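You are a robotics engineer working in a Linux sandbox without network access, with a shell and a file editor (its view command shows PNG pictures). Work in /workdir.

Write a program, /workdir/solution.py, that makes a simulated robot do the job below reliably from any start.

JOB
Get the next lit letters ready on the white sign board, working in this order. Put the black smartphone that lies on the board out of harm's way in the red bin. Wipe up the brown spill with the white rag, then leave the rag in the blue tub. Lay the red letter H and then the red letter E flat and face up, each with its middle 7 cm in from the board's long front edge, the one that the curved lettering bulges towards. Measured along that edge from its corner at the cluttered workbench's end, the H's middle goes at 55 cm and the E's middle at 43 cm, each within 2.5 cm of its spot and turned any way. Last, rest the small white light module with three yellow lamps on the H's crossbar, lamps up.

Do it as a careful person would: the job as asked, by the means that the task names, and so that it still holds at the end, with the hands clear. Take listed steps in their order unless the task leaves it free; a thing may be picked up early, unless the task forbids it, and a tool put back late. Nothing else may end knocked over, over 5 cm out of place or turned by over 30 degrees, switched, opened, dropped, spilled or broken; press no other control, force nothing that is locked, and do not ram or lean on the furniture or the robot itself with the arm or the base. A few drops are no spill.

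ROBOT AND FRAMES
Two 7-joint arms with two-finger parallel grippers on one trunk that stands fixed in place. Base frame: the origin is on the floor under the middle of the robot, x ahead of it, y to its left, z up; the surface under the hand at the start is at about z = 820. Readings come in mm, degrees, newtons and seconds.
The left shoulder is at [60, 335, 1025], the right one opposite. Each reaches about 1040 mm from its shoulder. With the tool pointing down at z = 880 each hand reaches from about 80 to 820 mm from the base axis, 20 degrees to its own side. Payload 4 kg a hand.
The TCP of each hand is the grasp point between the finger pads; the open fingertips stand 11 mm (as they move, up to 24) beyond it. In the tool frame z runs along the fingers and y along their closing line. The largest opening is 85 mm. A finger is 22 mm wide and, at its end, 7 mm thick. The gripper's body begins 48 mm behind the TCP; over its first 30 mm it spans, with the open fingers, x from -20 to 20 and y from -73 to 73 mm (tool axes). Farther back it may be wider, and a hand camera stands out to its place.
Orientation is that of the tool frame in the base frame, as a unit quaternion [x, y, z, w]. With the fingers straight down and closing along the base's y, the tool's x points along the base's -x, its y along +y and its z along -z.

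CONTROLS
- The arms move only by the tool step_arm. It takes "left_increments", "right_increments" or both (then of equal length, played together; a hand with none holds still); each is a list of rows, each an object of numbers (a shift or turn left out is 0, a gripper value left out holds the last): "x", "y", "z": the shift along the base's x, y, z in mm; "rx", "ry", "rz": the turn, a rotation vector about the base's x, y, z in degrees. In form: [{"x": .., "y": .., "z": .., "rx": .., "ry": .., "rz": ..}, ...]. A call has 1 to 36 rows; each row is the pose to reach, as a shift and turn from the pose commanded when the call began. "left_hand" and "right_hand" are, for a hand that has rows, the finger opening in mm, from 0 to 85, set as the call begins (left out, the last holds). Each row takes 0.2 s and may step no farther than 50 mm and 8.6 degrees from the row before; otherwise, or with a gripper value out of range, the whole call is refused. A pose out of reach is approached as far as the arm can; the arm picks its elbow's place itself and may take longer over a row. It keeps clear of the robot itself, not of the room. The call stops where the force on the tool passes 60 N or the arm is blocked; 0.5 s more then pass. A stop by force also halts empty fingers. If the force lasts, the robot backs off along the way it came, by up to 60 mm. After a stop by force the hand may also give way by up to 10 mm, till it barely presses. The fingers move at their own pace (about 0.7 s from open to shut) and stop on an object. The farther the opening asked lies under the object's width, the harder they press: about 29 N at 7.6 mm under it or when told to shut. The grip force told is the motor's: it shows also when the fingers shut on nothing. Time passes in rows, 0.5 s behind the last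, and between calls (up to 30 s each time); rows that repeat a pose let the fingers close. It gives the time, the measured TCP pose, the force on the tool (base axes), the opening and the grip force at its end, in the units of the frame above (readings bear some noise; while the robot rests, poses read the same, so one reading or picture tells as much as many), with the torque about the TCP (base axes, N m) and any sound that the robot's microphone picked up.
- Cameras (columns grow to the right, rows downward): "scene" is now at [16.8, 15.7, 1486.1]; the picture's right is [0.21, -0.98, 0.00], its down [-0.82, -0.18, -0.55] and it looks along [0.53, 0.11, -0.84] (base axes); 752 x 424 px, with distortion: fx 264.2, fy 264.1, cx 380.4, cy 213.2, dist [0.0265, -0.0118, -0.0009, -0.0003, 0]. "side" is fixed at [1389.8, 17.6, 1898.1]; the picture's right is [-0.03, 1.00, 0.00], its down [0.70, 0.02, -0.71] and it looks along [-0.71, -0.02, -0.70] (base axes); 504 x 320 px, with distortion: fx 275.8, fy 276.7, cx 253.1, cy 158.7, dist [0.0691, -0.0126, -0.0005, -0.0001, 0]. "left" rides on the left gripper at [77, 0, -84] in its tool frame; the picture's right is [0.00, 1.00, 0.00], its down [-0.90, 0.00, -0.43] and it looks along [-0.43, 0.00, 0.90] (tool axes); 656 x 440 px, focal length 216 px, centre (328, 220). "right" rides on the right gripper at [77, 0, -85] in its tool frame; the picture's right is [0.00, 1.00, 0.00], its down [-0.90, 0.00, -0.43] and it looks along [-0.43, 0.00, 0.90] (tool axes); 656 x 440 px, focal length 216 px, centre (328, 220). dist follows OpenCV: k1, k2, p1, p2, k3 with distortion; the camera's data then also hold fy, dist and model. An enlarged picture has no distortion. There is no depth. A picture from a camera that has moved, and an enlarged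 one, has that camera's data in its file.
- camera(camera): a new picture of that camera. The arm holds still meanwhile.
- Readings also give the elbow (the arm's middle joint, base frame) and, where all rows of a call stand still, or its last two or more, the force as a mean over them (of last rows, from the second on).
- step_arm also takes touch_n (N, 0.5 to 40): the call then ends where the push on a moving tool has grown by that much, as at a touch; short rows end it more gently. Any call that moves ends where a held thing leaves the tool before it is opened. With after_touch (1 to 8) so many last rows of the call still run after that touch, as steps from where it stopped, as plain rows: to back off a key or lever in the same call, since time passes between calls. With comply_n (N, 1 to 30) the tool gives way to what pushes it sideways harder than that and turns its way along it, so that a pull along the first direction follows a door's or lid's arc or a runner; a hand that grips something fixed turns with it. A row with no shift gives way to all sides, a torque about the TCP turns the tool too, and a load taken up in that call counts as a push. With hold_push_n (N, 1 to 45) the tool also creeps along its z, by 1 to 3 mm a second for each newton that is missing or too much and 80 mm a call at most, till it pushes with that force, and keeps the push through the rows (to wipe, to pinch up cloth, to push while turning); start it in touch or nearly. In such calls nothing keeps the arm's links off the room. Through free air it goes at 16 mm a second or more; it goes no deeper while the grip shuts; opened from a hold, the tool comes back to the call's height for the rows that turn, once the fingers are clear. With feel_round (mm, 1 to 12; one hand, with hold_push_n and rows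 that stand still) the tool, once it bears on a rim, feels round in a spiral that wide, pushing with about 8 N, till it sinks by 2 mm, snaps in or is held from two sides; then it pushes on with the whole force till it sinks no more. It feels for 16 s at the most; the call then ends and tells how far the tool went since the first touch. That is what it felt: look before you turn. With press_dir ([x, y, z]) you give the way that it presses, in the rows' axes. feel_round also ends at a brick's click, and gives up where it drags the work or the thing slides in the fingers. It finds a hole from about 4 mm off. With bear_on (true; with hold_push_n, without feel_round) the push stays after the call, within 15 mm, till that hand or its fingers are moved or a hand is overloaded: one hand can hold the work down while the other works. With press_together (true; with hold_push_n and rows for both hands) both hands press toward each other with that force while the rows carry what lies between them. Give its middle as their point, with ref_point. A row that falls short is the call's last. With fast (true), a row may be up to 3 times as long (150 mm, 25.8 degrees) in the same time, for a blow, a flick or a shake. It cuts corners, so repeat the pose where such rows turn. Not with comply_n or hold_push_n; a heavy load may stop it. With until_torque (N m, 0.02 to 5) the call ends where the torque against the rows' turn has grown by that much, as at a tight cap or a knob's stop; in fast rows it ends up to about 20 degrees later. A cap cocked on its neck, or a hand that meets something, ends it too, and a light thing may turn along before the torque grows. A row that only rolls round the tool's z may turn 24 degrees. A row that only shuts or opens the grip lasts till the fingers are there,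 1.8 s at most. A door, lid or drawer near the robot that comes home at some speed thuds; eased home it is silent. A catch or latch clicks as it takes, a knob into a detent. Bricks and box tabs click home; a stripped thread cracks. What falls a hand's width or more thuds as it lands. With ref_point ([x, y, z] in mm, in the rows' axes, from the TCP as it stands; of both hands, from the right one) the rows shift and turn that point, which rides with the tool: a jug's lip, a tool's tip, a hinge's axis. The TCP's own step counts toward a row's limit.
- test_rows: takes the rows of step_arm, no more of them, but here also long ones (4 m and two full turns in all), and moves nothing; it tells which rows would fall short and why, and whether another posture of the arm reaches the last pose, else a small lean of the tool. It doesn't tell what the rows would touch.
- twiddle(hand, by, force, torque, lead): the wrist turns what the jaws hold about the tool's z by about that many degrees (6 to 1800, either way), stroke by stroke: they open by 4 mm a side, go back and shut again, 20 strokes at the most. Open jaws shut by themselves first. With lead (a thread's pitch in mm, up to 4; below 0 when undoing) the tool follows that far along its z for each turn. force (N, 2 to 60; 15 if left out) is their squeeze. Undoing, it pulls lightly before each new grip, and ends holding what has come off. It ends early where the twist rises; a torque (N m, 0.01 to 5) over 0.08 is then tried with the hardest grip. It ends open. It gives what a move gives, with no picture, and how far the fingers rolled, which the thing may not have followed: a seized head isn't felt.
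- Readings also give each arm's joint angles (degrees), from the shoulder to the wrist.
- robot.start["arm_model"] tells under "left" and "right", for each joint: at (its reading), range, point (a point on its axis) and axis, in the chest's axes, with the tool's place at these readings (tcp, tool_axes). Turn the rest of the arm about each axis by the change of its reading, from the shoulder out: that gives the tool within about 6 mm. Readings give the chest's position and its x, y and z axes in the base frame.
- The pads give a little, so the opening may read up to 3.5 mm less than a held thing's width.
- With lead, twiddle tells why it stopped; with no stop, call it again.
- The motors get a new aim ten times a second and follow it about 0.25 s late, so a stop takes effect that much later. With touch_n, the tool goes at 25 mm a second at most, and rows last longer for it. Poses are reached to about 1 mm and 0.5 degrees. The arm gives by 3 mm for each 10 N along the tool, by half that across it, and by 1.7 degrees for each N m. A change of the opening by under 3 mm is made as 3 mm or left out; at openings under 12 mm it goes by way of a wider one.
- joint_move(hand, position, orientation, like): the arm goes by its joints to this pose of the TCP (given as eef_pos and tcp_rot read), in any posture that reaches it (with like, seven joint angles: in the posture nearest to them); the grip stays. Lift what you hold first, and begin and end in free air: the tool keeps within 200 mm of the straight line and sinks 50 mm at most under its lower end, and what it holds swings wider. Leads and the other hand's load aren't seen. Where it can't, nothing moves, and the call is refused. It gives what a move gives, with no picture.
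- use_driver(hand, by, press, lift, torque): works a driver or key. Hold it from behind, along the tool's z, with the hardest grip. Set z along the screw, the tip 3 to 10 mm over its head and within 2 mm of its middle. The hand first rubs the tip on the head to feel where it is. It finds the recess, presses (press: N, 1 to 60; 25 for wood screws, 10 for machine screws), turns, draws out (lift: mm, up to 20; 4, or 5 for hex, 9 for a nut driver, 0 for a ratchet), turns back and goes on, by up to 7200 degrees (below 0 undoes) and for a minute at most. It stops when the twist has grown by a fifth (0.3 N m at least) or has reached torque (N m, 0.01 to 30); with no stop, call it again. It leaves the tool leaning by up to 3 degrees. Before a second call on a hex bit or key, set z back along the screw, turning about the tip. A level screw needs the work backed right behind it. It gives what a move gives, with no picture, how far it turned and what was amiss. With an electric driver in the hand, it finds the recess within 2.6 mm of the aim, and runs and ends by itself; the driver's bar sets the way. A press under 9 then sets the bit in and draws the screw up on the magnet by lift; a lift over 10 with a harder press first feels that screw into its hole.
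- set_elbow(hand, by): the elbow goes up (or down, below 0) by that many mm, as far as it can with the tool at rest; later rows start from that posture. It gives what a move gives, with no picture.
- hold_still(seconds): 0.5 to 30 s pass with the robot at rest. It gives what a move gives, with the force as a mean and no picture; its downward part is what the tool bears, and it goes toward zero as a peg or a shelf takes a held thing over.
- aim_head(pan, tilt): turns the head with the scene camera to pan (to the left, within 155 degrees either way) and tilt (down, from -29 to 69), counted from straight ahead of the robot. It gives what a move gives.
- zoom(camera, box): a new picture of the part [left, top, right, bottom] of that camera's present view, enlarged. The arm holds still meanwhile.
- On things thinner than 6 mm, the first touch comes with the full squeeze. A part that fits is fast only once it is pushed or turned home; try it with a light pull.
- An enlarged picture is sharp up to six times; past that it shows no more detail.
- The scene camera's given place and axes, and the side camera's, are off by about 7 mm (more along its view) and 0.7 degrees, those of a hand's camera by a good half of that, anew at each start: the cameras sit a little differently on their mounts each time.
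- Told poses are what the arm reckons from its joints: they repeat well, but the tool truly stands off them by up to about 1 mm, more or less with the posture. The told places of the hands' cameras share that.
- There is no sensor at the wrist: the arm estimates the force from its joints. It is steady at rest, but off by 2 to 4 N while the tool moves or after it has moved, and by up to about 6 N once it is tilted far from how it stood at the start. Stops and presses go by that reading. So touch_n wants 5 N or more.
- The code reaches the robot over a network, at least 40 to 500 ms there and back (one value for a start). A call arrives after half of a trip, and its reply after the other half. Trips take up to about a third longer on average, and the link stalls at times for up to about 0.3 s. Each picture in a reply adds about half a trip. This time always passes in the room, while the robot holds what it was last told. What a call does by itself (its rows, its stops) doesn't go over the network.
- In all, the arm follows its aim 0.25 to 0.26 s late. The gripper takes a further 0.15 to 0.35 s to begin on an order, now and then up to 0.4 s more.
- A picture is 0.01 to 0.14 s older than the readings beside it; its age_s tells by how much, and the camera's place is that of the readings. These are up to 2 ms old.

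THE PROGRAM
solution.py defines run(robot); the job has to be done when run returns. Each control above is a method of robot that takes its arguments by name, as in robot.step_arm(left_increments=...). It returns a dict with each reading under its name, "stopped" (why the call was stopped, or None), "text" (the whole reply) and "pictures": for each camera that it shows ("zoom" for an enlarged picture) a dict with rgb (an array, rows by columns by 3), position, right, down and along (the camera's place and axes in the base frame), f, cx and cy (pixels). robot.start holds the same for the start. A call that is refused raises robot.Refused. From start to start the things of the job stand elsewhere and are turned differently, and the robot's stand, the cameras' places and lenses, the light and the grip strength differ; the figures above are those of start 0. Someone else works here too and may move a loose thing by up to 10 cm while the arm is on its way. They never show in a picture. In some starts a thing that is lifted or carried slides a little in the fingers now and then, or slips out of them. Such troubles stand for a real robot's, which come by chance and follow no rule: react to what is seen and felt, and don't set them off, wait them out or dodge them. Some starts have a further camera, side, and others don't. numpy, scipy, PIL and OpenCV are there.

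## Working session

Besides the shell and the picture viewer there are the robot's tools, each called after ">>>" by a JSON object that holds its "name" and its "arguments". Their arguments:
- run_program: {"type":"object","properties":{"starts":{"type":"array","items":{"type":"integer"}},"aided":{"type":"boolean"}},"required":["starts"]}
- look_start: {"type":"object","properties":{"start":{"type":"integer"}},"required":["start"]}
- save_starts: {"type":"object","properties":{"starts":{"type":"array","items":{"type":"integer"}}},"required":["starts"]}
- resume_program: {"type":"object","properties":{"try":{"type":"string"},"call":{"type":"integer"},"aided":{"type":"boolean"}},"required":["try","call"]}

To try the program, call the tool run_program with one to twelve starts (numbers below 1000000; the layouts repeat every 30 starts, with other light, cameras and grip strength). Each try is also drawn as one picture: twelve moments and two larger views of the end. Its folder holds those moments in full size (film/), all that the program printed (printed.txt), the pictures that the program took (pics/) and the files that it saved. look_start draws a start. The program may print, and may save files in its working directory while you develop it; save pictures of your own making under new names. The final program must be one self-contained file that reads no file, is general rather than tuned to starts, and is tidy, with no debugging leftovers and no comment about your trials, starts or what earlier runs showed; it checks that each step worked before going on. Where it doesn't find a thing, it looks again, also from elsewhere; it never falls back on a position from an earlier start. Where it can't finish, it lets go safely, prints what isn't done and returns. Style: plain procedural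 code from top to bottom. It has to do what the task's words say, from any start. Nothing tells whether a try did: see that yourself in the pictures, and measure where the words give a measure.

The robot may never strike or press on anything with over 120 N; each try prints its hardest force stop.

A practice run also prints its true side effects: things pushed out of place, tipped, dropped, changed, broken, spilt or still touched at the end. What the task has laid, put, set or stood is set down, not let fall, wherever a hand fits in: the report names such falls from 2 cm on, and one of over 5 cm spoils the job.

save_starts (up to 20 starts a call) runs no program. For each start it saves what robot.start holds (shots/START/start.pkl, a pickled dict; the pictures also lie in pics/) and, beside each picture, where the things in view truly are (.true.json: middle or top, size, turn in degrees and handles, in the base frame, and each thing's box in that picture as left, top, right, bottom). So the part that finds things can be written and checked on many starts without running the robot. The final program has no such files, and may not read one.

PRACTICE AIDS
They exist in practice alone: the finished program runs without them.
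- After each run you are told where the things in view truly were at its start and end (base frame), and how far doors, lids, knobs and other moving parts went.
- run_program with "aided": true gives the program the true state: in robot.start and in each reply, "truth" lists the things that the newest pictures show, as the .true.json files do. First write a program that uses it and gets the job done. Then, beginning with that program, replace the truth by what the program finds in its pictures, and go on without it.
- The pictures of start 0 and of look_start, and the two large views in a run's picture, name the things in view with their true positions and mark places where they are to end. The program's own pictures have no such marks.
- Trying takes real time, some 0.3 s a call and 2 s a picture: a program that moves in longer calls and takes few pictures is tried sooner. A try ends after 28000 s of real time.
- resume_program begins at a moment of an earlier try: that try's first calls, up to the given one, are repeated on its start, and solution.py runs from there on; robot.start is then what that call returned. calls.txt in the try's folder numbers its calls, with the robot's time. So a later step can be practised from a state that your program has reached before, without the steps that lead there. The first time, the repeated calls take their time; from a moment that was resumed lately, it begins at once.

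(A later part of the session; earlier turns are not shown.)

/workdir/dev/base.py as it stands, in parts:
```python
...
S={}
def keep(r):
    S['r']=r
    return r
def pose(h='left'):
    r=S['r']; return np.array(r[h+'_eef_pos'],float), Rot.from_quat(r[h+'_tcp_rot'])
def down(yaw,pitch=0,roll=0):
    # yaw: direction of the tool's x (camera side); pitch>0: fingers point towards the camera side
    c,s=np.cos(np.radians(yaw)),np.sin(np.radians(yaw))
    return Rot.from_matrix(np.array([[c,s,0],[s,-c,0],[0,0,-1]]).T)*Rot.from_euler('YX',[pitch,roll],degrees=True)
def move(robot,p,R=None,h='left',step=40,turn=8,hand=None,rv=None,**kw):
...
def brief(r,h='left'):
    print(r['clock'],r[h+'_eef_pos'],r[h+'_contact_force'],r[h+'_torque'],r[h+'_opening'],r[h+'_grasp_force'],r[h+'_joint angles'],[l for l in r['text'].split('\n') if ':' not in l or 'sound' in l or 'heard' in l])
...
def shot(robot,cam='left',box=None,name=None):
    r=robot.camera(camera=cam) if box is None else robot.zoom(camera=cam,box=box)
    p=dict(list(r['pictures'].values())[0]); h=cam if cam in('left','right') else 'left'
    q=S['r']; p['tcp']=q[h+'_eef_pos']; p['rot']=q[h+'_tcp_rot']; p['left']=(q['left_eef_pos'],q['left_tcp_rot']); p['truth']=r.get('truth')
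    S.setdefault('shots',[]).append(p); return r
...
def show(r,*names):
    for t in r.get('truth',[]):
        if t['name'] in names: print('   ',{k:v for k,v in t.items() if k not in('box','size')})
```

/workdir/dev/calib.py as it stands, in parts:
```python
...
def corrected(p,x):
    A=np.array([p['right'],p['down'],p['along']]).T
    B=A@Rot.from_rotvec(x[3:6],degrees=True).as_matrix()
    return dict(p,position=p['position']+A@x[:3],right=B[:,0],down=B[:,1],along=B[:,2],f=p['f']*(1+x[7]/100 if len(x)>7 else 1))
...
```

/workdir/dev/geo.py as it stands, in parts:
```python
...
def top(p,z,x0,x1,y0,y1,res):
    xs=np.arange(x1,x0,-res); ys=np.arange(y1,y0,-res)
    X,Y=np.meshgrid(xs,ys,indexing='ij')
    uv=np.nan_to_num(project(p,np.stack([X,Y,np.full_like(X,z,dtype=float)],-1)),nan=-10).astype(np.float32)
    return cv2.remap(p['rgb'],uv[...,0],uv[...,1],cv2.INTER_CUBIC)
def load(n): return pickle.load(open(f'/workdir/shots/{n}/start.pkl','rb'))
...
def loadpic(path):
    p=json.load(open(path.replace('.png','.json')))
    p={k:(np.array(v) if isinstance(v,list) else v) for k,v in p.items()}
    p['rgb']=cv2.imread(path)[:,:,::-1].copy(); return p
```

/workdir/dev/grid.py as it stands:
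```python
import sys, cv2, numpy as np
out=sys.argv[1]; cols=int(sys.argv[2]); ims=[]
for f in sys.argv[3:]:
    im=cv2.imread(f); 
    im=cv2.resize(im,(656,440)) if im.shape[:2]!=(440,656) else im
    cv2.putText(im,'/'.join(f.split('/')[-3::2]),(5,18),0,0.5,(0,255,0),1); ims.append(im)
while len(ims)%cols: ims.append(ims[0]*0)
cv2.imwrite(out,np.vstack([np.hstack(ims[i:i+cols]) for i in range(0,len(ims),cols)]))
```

```bash
cd /workdir; head -c 1800 runs/009_start0/printed.txt;  python3 dev/grid.py dev/m1.png 4 $(ls runs/009_start0/pics/*.png | grep -v 000_ )
```

```text
MOVE [505. 248. 835.] stopped in row 12 (left hand): the force on the tool changed by as much as was asked; the commanded pose now lies on the row's line, as far along as the tool got
14.3 [505.1, 248.1, 841.5] [0.2, 1.1, 1.0] [-0.22, 0.2, -0.02] 60.4 0.7 [10.8, 33.5, 0.9, 102.0, -0.9, 44.4, -99.4] []
22.7 [505.8, 247.9, 847.9] [-0.7, 0.0, 5.3] [-0.14, -0.17, -0.04] 8.0 14.0 [10.7, 32.9, 0.9, 101.7, -1.1, 45.3, -98.9] []
head pan, tilt: [12.2, 56.9]
    {'name': 'white rag', 'centre': [507.0, 247.0, 828.0], 'corners': [[549.0, 257.0, 826.0], [484.0, 282.0, 833.0], [465.0, 242.0, 821.0], [530.0, 199.0, 830.0]], 'top_z': 846.0, 'own_corners': [[465.0, 242.0, 821.0], [486.0, 217.0, 823.0], [530.0, 199.0, 830.0], [532.0, 208.0, 834.0]], 'lies_open': 0.26}
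25.3 [504.4, 248.3, 898.7] [-0.1, -1.4, 0.0] [0.05, -0.02, -0.04] 6.8 9.7 [11.6, 28.3, 1.8, 98.2, -0.8, 53.6, -99.9] []
    {'name': 'white rag', 'centre': [505.0, 248.0, 874.0], 'corners': [[543.0, 253.0, 855.0], [469.0, 276.0, 887.0], [464.0, 252.0, 853.0], [531.0, 205.0, 861.0]], 'top_z': 896.0, 'own_corners': [[464.0, 252.0, 853.0], [483.0, 223.0, 853.0], [531.0, 205.0, 861.0], [529.0, 208.0, 877.0]], 'lies_open': 0.25}
29.6 [466.1, 462.9, 898.3] [-1.2, -0.3, -1.2] [0.1, -0.17, -0.02] 6.8 9.6 [-14.3, 25.6, 5.4, 103.1, -2.8, 51.5, -69.4] []
    {'name': 'white rag', 'centre': [467.0, 462.0, 875.0], 'corners': [[505.0, 467.0, 856.0], [431.0, 490.0, 887.0], [426.0, 466.0, 854.0], [493.0, 419.0, 862.0]], 'top_z': 896.0, 'own_corners': [[426.0, 466.0, 854.0], [444.0, 437.0, 853.0], [493.0, 419.0, 862.0], [491.0, 422.0, 877.0]], 'lies_open': 0.25}
MOVE [467. 462. 840.] stopped in row 15 (left hand): the force on the tool changed by as much as was asked; the commanded pose now lies on the row's line, as far along as the tool 
```

View /workdir/dev/m1.png

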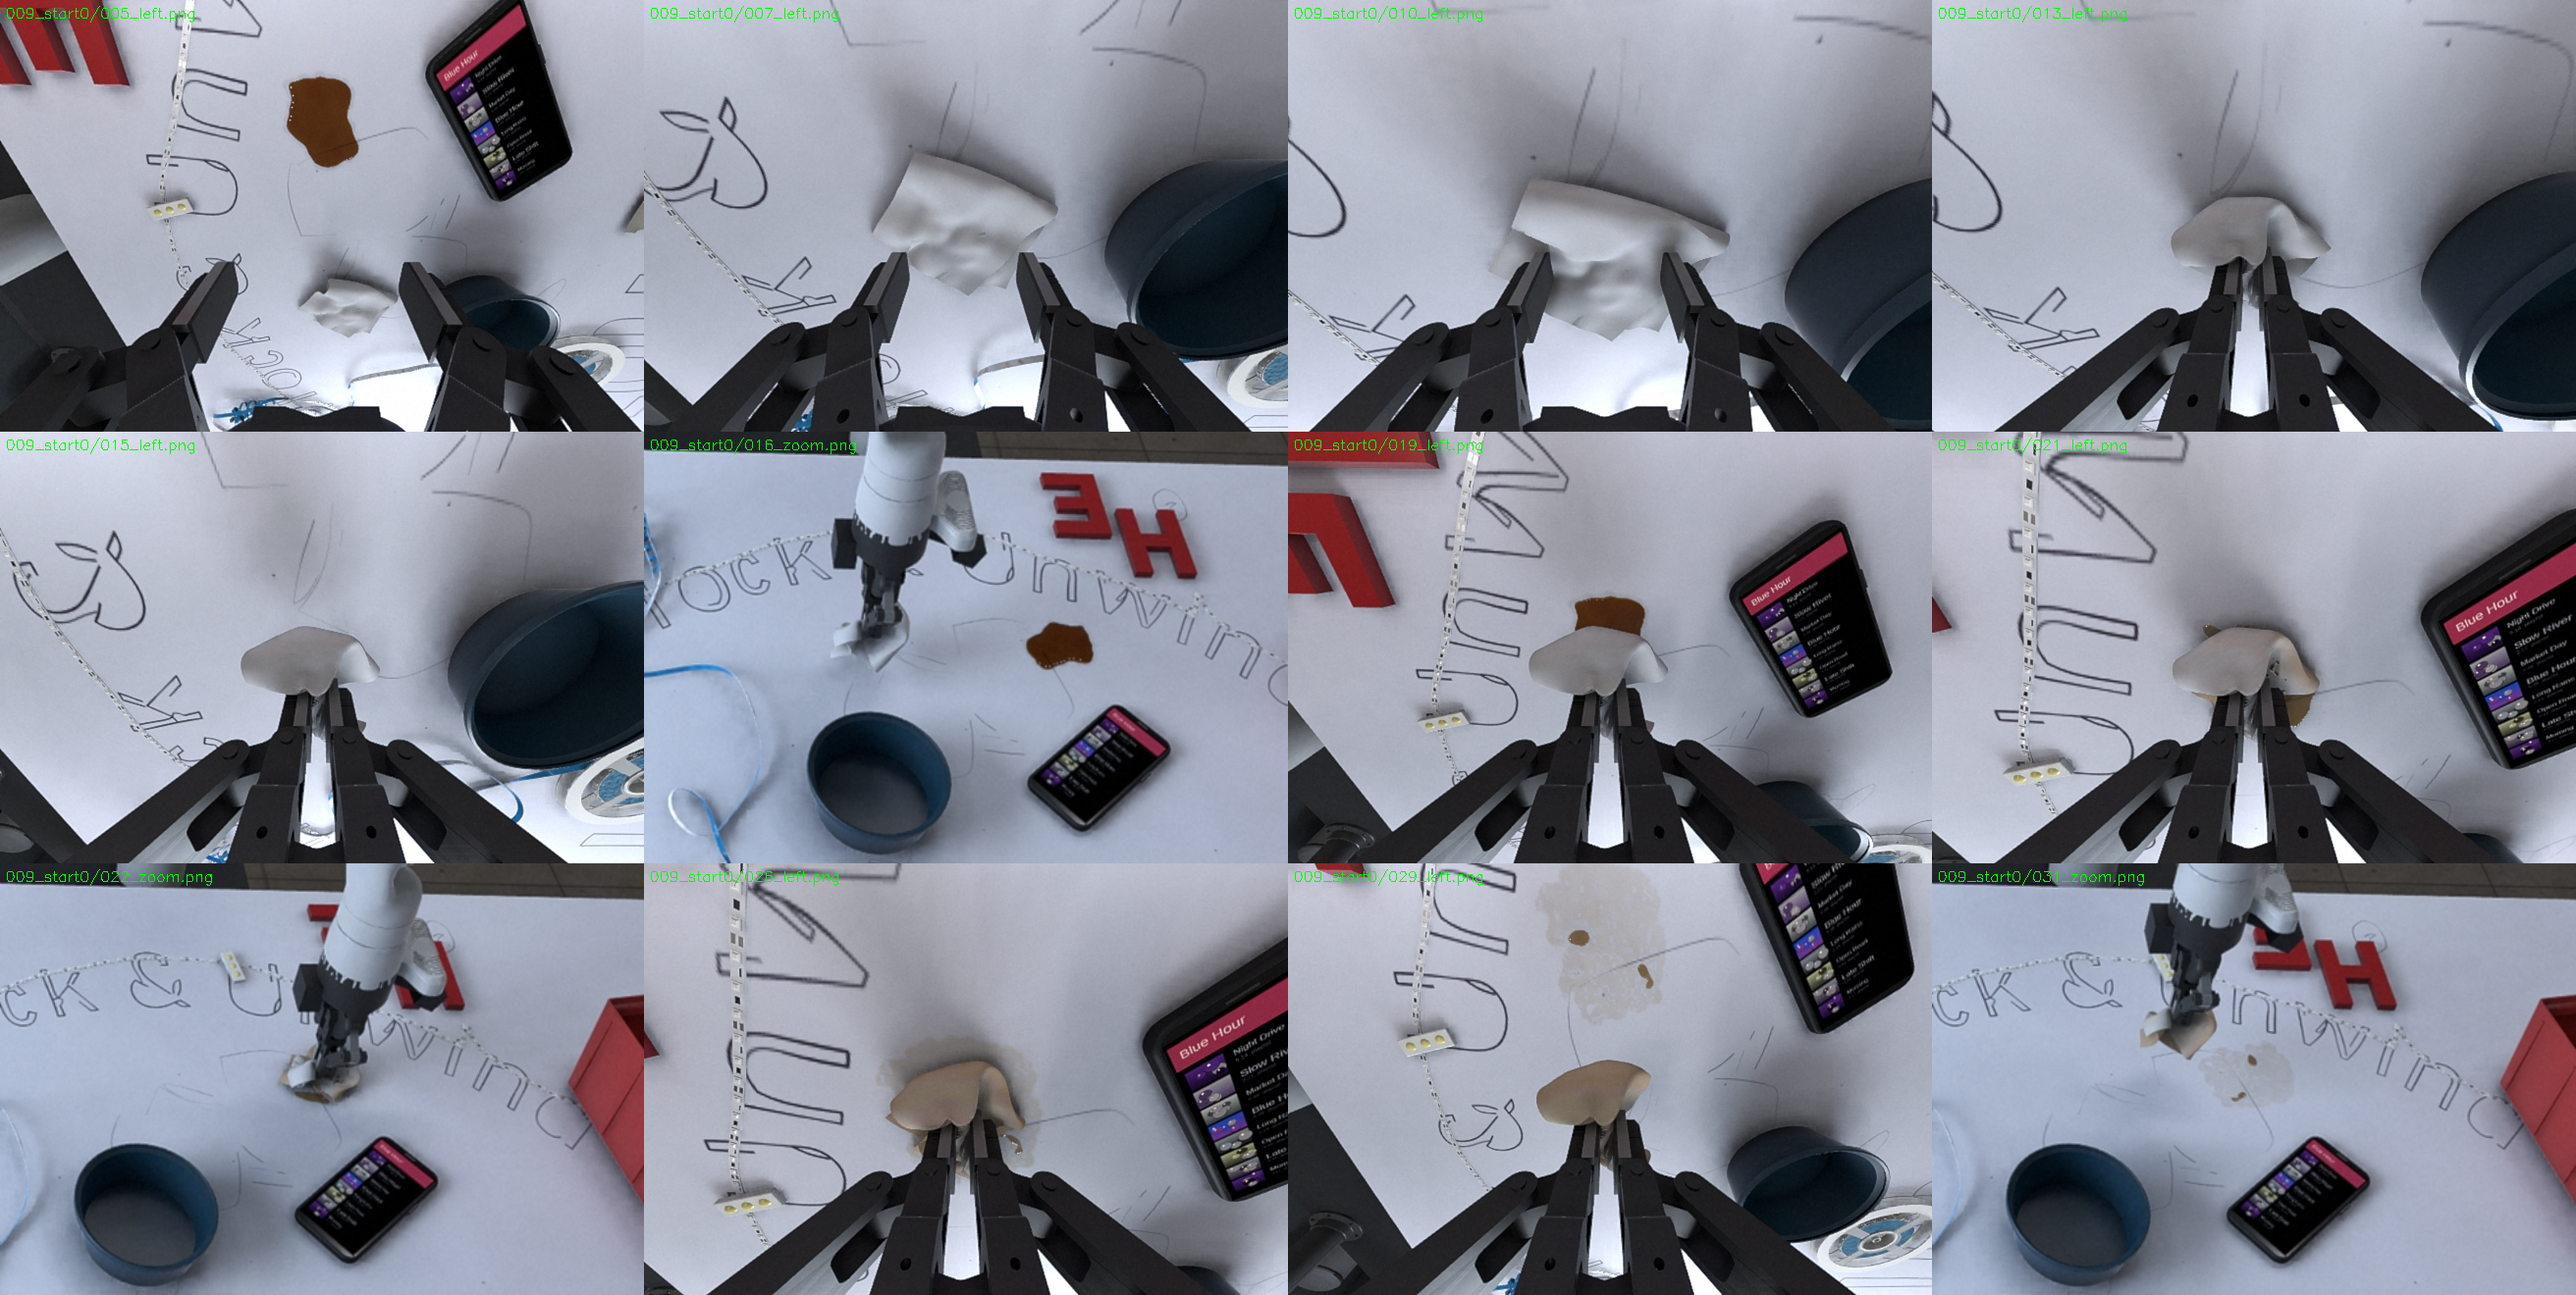

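```bash
cd /workdir; cat dev/base.py > solution.py; cat >> solution.py <<'E'
def run(robot):
    keep(robot.start)
    sp=np.array([467,462,0]); R=down(90)
    for k in range(4):
        r=move(robot,[sp[0],sp[1]-60,900],R,step=20)
        r=move(robot,[sp[0]-45,sp[1]-50,890],R,step=20)
        r=move(robot,[sp[0]-45,sp[1]-50,840],R,step=4,touch_n=6); brief(r)
        pts=[]
        for i,x in enumerate(np.linspace(0,90,6)):
            ys=np.linspace(0,100,6)
            pts+=[(x,y) for y in (ys if i%2==0 else ys[::-1])]
        rows=[{'x':float(x),'y':float(y)} for x,y in pts]
        r=keep(robot.step_arm(left_increments=rows,hold_push_n=5)); brief(r); S['left']=None; show(r,'white rag')
        p,_=pose()
        r=move(robot,[p[0],p[1],900],R,step=10); brief(r)
        r=move(robot,[sp[0],sp[1]-70,930],R,step=20); brief(r); show(shot(robot),'white rag')
        if k==1:
            keep(robot.hold_still(seconds=30)); shot(robot)
    keep(robot.hold_still(seconds=30)); shot(robot)
E
```

```text
(no output)
```

>>> {"name": "resume_program", "arguments": {"try": "runs/009_start0", "call": 22, "aided": true}}

```text
start 0: the program ran to its end; ended at 186 s after 32 calls; force stops 0; side effects: rag is still touched; picture: runs/010_start0/film.png
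truly, at the start (base frame, mm): black smartphone middle [625.0, 476.0, 825.0], turned 41.0 degrees; parts bin middle [569.0, 820.0, 884.0], turned 100.0 degrees; white rag middle [505.0, 248.0, 827.0], its own corners [[437.0, 243.0, 822.0], [458.0, 218.0, 821.0], [540.0, 191.0, 821.0], [508.0, 189.0, 827.0]], 52% lying open; blue plastic tub middle [670.0, 240.0, 843.0], turned -90.0 degrees; red letter h middle [319.0, 612.0, 825.0], turned -90.0 degrees; sign board top [590.0, 300.0, 820.0], turned -90.0 degrees; red letter e middle [261.0, 530.0, 825.0], turned -90.0 degrees; light module middle [314.0, 389.0, 824.0], turned -167.0 degrees; curled blue liner scrap middle [355.0, -19.0, 834.0], its own corners [[388.0, -92.0, 837.0], [385.0, 11.0, 829.0], [389.0, 13.0, 827.0], [388.0, -87.0, 837.0]], 66% lying open; blue backing liner middle [485.0, 10.0, 829.0], its own corners [[412.0, 21.0, 826.0], [830.0, 146.0, 823.0], [830.0, 146.0, 829.0], [411.0, 17.0, 822.0]], 99% lying open; self-adhesive light strip middle [484.0, 10.0, 829.0], its own corners [[452.0, 5.0, 821.0], [831.0, 145.0, 823.0], [831.0, 145.0, 829.0], [451.0, 0.0, 821.0]], 98% lying open
truly, at the end (base frame, mm): black smartphone middle [625.0, 476.0, 825.0], turned 41.0 degrees; parts bin middle [569.0, 820.0, 884.0], turned 100.0 degrees; white rag middle [466.0, 389.0, 903.0], its own corners [[432.0, 389.0, 877.0], [445.0, 365.0, 883.0], [478.0, 351.0, 885.0], [492.0, 352.0, 903.0]], 21% lying open; blue plastic tub middle [670.0, 240.0, 843.0], turned -90.0 degrees; red letter h middle [319.0, 612.0, 825.0], turned -90.0 degrees; sign board top [590.0, 300.0, 820.0], turned -90.0 degrees; red letter e middle [261.0, 530.0, 825.0], turned -90.0 degrees; light module middle [314.0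, 389.0, 824.0], turned -167.0 degrees; black smartphone side button middle [637.0, 519.0, 825.0], slid to -0.0 (shut 0.0, open 1.0); self-adhesive light strip middle [484.0, 10.0, 829.0], its own corners [[452.0, 5.0, 821.0], [831.0, 145.0, 823.0], [831.0, 145.0, 829.0], [451.0, 0.0, 821.0]], 98% lying open; blue backing liner middle [485.0, 10.0, 829.0], its own corners [[412.0, 21.0, 826.0], [830.0, 146.0, 823.0], [830.0, 146.0, 829.0], [411.0, 17.0, 822.0]], 99% lying open; curled blue liner scrap middle [355.0, -19.0, 834.0], its own corners [[388.0, -92.0, 837.0], [385.0, 11.0, 829.0], [389.0, 13.0, 827.0], [388.0, -87.0, 837.0]], 66% lying open
truly, parts that move: black smartphone side button slides from 0 (shut) to 1 (open) mm: -0 at the start, -0 to -0 on the way, -0 at the end
 the tool changed by as much as was asked; the commanded pose now lies on the row's line, as far along as the tool got
123.3 [422.1, 410.7, 849.1] [-1.1, 0.4, 3.4] [-0.15, -0.18, 0.1] 6.4 9.5 [-2.2, 25.3, 14.5, 117.2, -10.3, 39.1, -66.6] []
131.4 [512.3, 412.8, 848.3] [0.4, 3.2, 4.0] [0.08, 0.07, 0.01] 6.8 9.5 [0.4, 34.1, 16.5, 100.6, -12.6, 47.2, -68.1] []
    {'name': 'white rag', 'centre': [510.0, 413.0, 827.0], 'corners': [[535.0, 374.0, 823.0], [530.0, 446.0, 830.0], [486.0, 442.0, 824.0], [483.0, 390.0, 820.0]], 'top_z': 844.0, 'own_corners': [[470.0, 416.0, 820.0], [483.0, 390.0, 820.0], [506.0, 373.0, 820.0], [535.0, 374.0, 823.0]], 'lies_open': 0.21}
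133.7 [511.7, 410.7, 897.6] [-0.8, -0.7, 0.3] [0.02, -0.13, 0.01] 6.4 9.5 [1.4, 29.6, 17.7, 97.3, -11.0, 55.0, -69.6] []
135.3 [466.2, 389.2, 926.9] [-0.5, 0.8, -0.6] [-0.06, -0.13, 0.1] 6.4 9.4 [5.0, 21.7, 18.5, 104.1, -8.7, 55.7, -72.8] []
    {'name': 'white rag', 'centre': [465.0, 389.0, 902.0], 'corners': [[491.0, 352.0, 901.0], [486.0, 422.0, 906.0], [432.0, 410.0, 903.0], [444.0, 365.0, 881.0]], 'top_z': 922.0, 'own_corners': [[432.0, 389.0, 875.0], [444.0, 365.0, 881.0], [477.0, 353.0, 882.0], [491.0, 352.0, 901.0]], 'lies_open': 0.2}
MOVE [422 412 840] stopped in row 12 (left hand): the force on the tool changed by as much as was asked; the commanded pose now lies on the row's line, as far along as the tool got
142.0 [422.2, 409.3, 848.8] [-1.0, 0.0, 3.1] [-0.07, -0.13, 0.03] 6.4 9.1 [0.0, 25.4, 17.2, 117.3, -12.2, 39.2, -65.0] []
150.1 [511.1, 412.3, 848.2] [-0.6, 3.0, 4.4] [-0.01, -0.11, 0.0] 6.4 9.7 [2.3, 34.2, 18.8, 100.8, -13.9, 47.5, -67.0] []
    {'name': 'white rag', 'centre': [509.0, 412.0, 827.0], 'corners': [[534.0, 374.0, 822.0], [530.0, 445.0, 829.0], [485.0, 443.0, 824.0], [483.0, 389.0, 821.0]], 'top_z': 844.0, 'own_corners': [[469.0, 416.0, 820.0], [483.0, 389.0, 821.0], [508.0, 371.0, 820.0], [534.0, 374.0, 822.0]], 'lies_open': 0.22}
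152.2 [511.5, 409.4, 898.2] [-0.4, -0.8, -1.2] [0.17, -0.19, 0.04] 6.4 9.3 [2.9, 29.7, 19.9, 97.4, -12.6, 55.2, -68.2] []
153.7 [466.9, 389.6, 927.0] [-1.3, -0.2, 1.4] [-0.04, -0.26, 0.02] 6.4 9.6 [6.5, 21.8, 20.9, 104.1, -9.9, 55.8, -71.3] []
    {'name': 'white rag', 'centre': [466.0, 389.0, 902.0], 'corners': [[492.0, 352.0, 902.0], [487.0, 422.0, 906.0], [432.0, 411.0, 904.0], [445.0, 365.0, 882.0]], 'top_z': 922.0, 'own_corners': [[432.0, 389.0, 876.0], [445.0, 365.0, 882.0], [478.0, 351.0, 884.0], [492.0, 352.0, 902.0]], 'lies_open': 0.2}
```

```bash
cd /workdir; python3 dev/grid.py dev/m1.png 3 $(ls runs/010_start0/pics/*.png | grep -v 000_ | tail -6)
```

```text
(no output)
```

View /workdir/dev/m1.png

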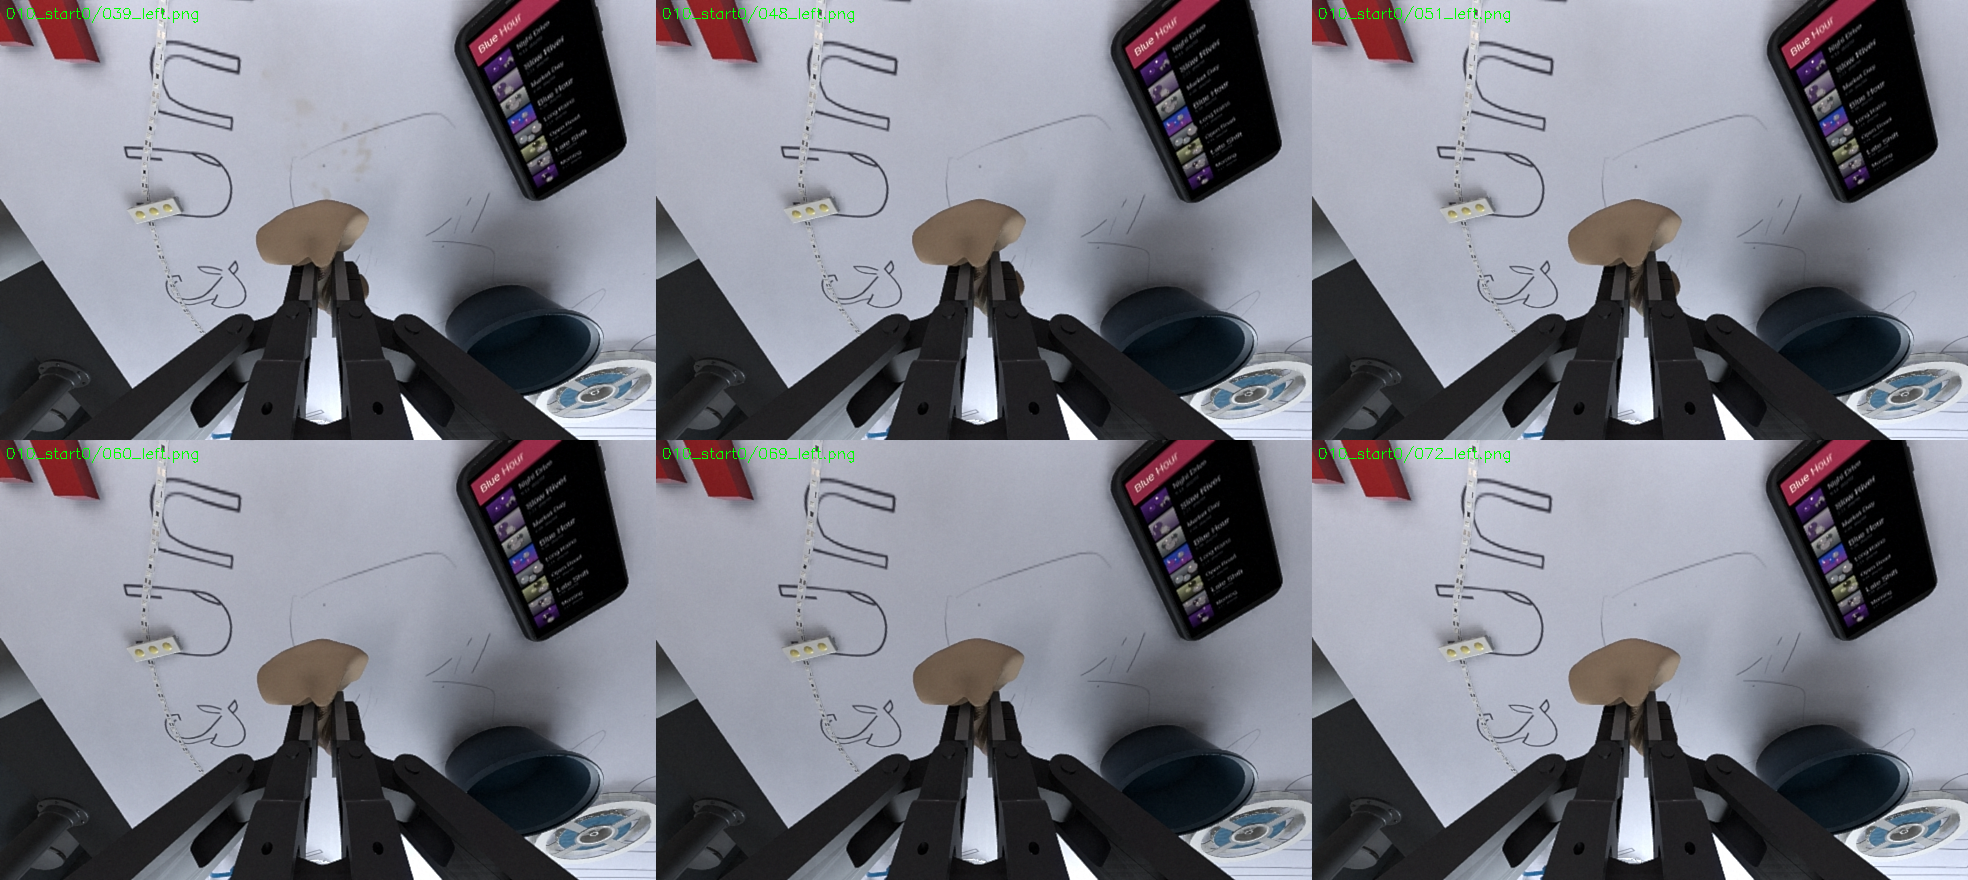

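```bash
cd /workdir/dev; cat > meas2.py <<'E'
from calib import *
P=pickle.load(open('../runs/005_start14/shots14.pkl','rb'))
x=np.array([1.13,-0.35,-1.55,0.33,0.03,0,0,0])
Q=[corrected(p,x) for p in P]
def view(q,c,z,half,res=0.25):
    im=top(q,z,c[0]-half,c[0]+half,c[1]-half,c[1]+half,res)[:,:,::-1].astype(float)
    im=(255*(im/220).clip(0,1)**0.7).astype(np.uint8).copy()
    n=im.shape[0]
    for k in range(-half,half+1,10):
        i=int((half-k)/res); col=(0,255,0) if k==0 else (0,160,0)
        im[i:i+1,::3]=col; im[::3,i:i+1]=col
    return cv2.resize(im,(640,640))
R=[loadpic(f'../runs/003_start0/pics/{n}.png') for n in ('013_zoom','023_left','008_left')]
ims=[view(Q[8],(297,640),830,60),view(Q[0],(242,497),830,60),view(R[2],(261,530),830,60),view(R[0],(314,389),825,30,0.1),view(R[1],(670,240),867,80),view(Q[9],(621,427),829,90)]
cv2.imwrite('m1.png',np.vstack([np.hstack(ims[:3]),np.hstack(ims[3:])]))
E
python3 meas2.py
```

```text
(no output)
```

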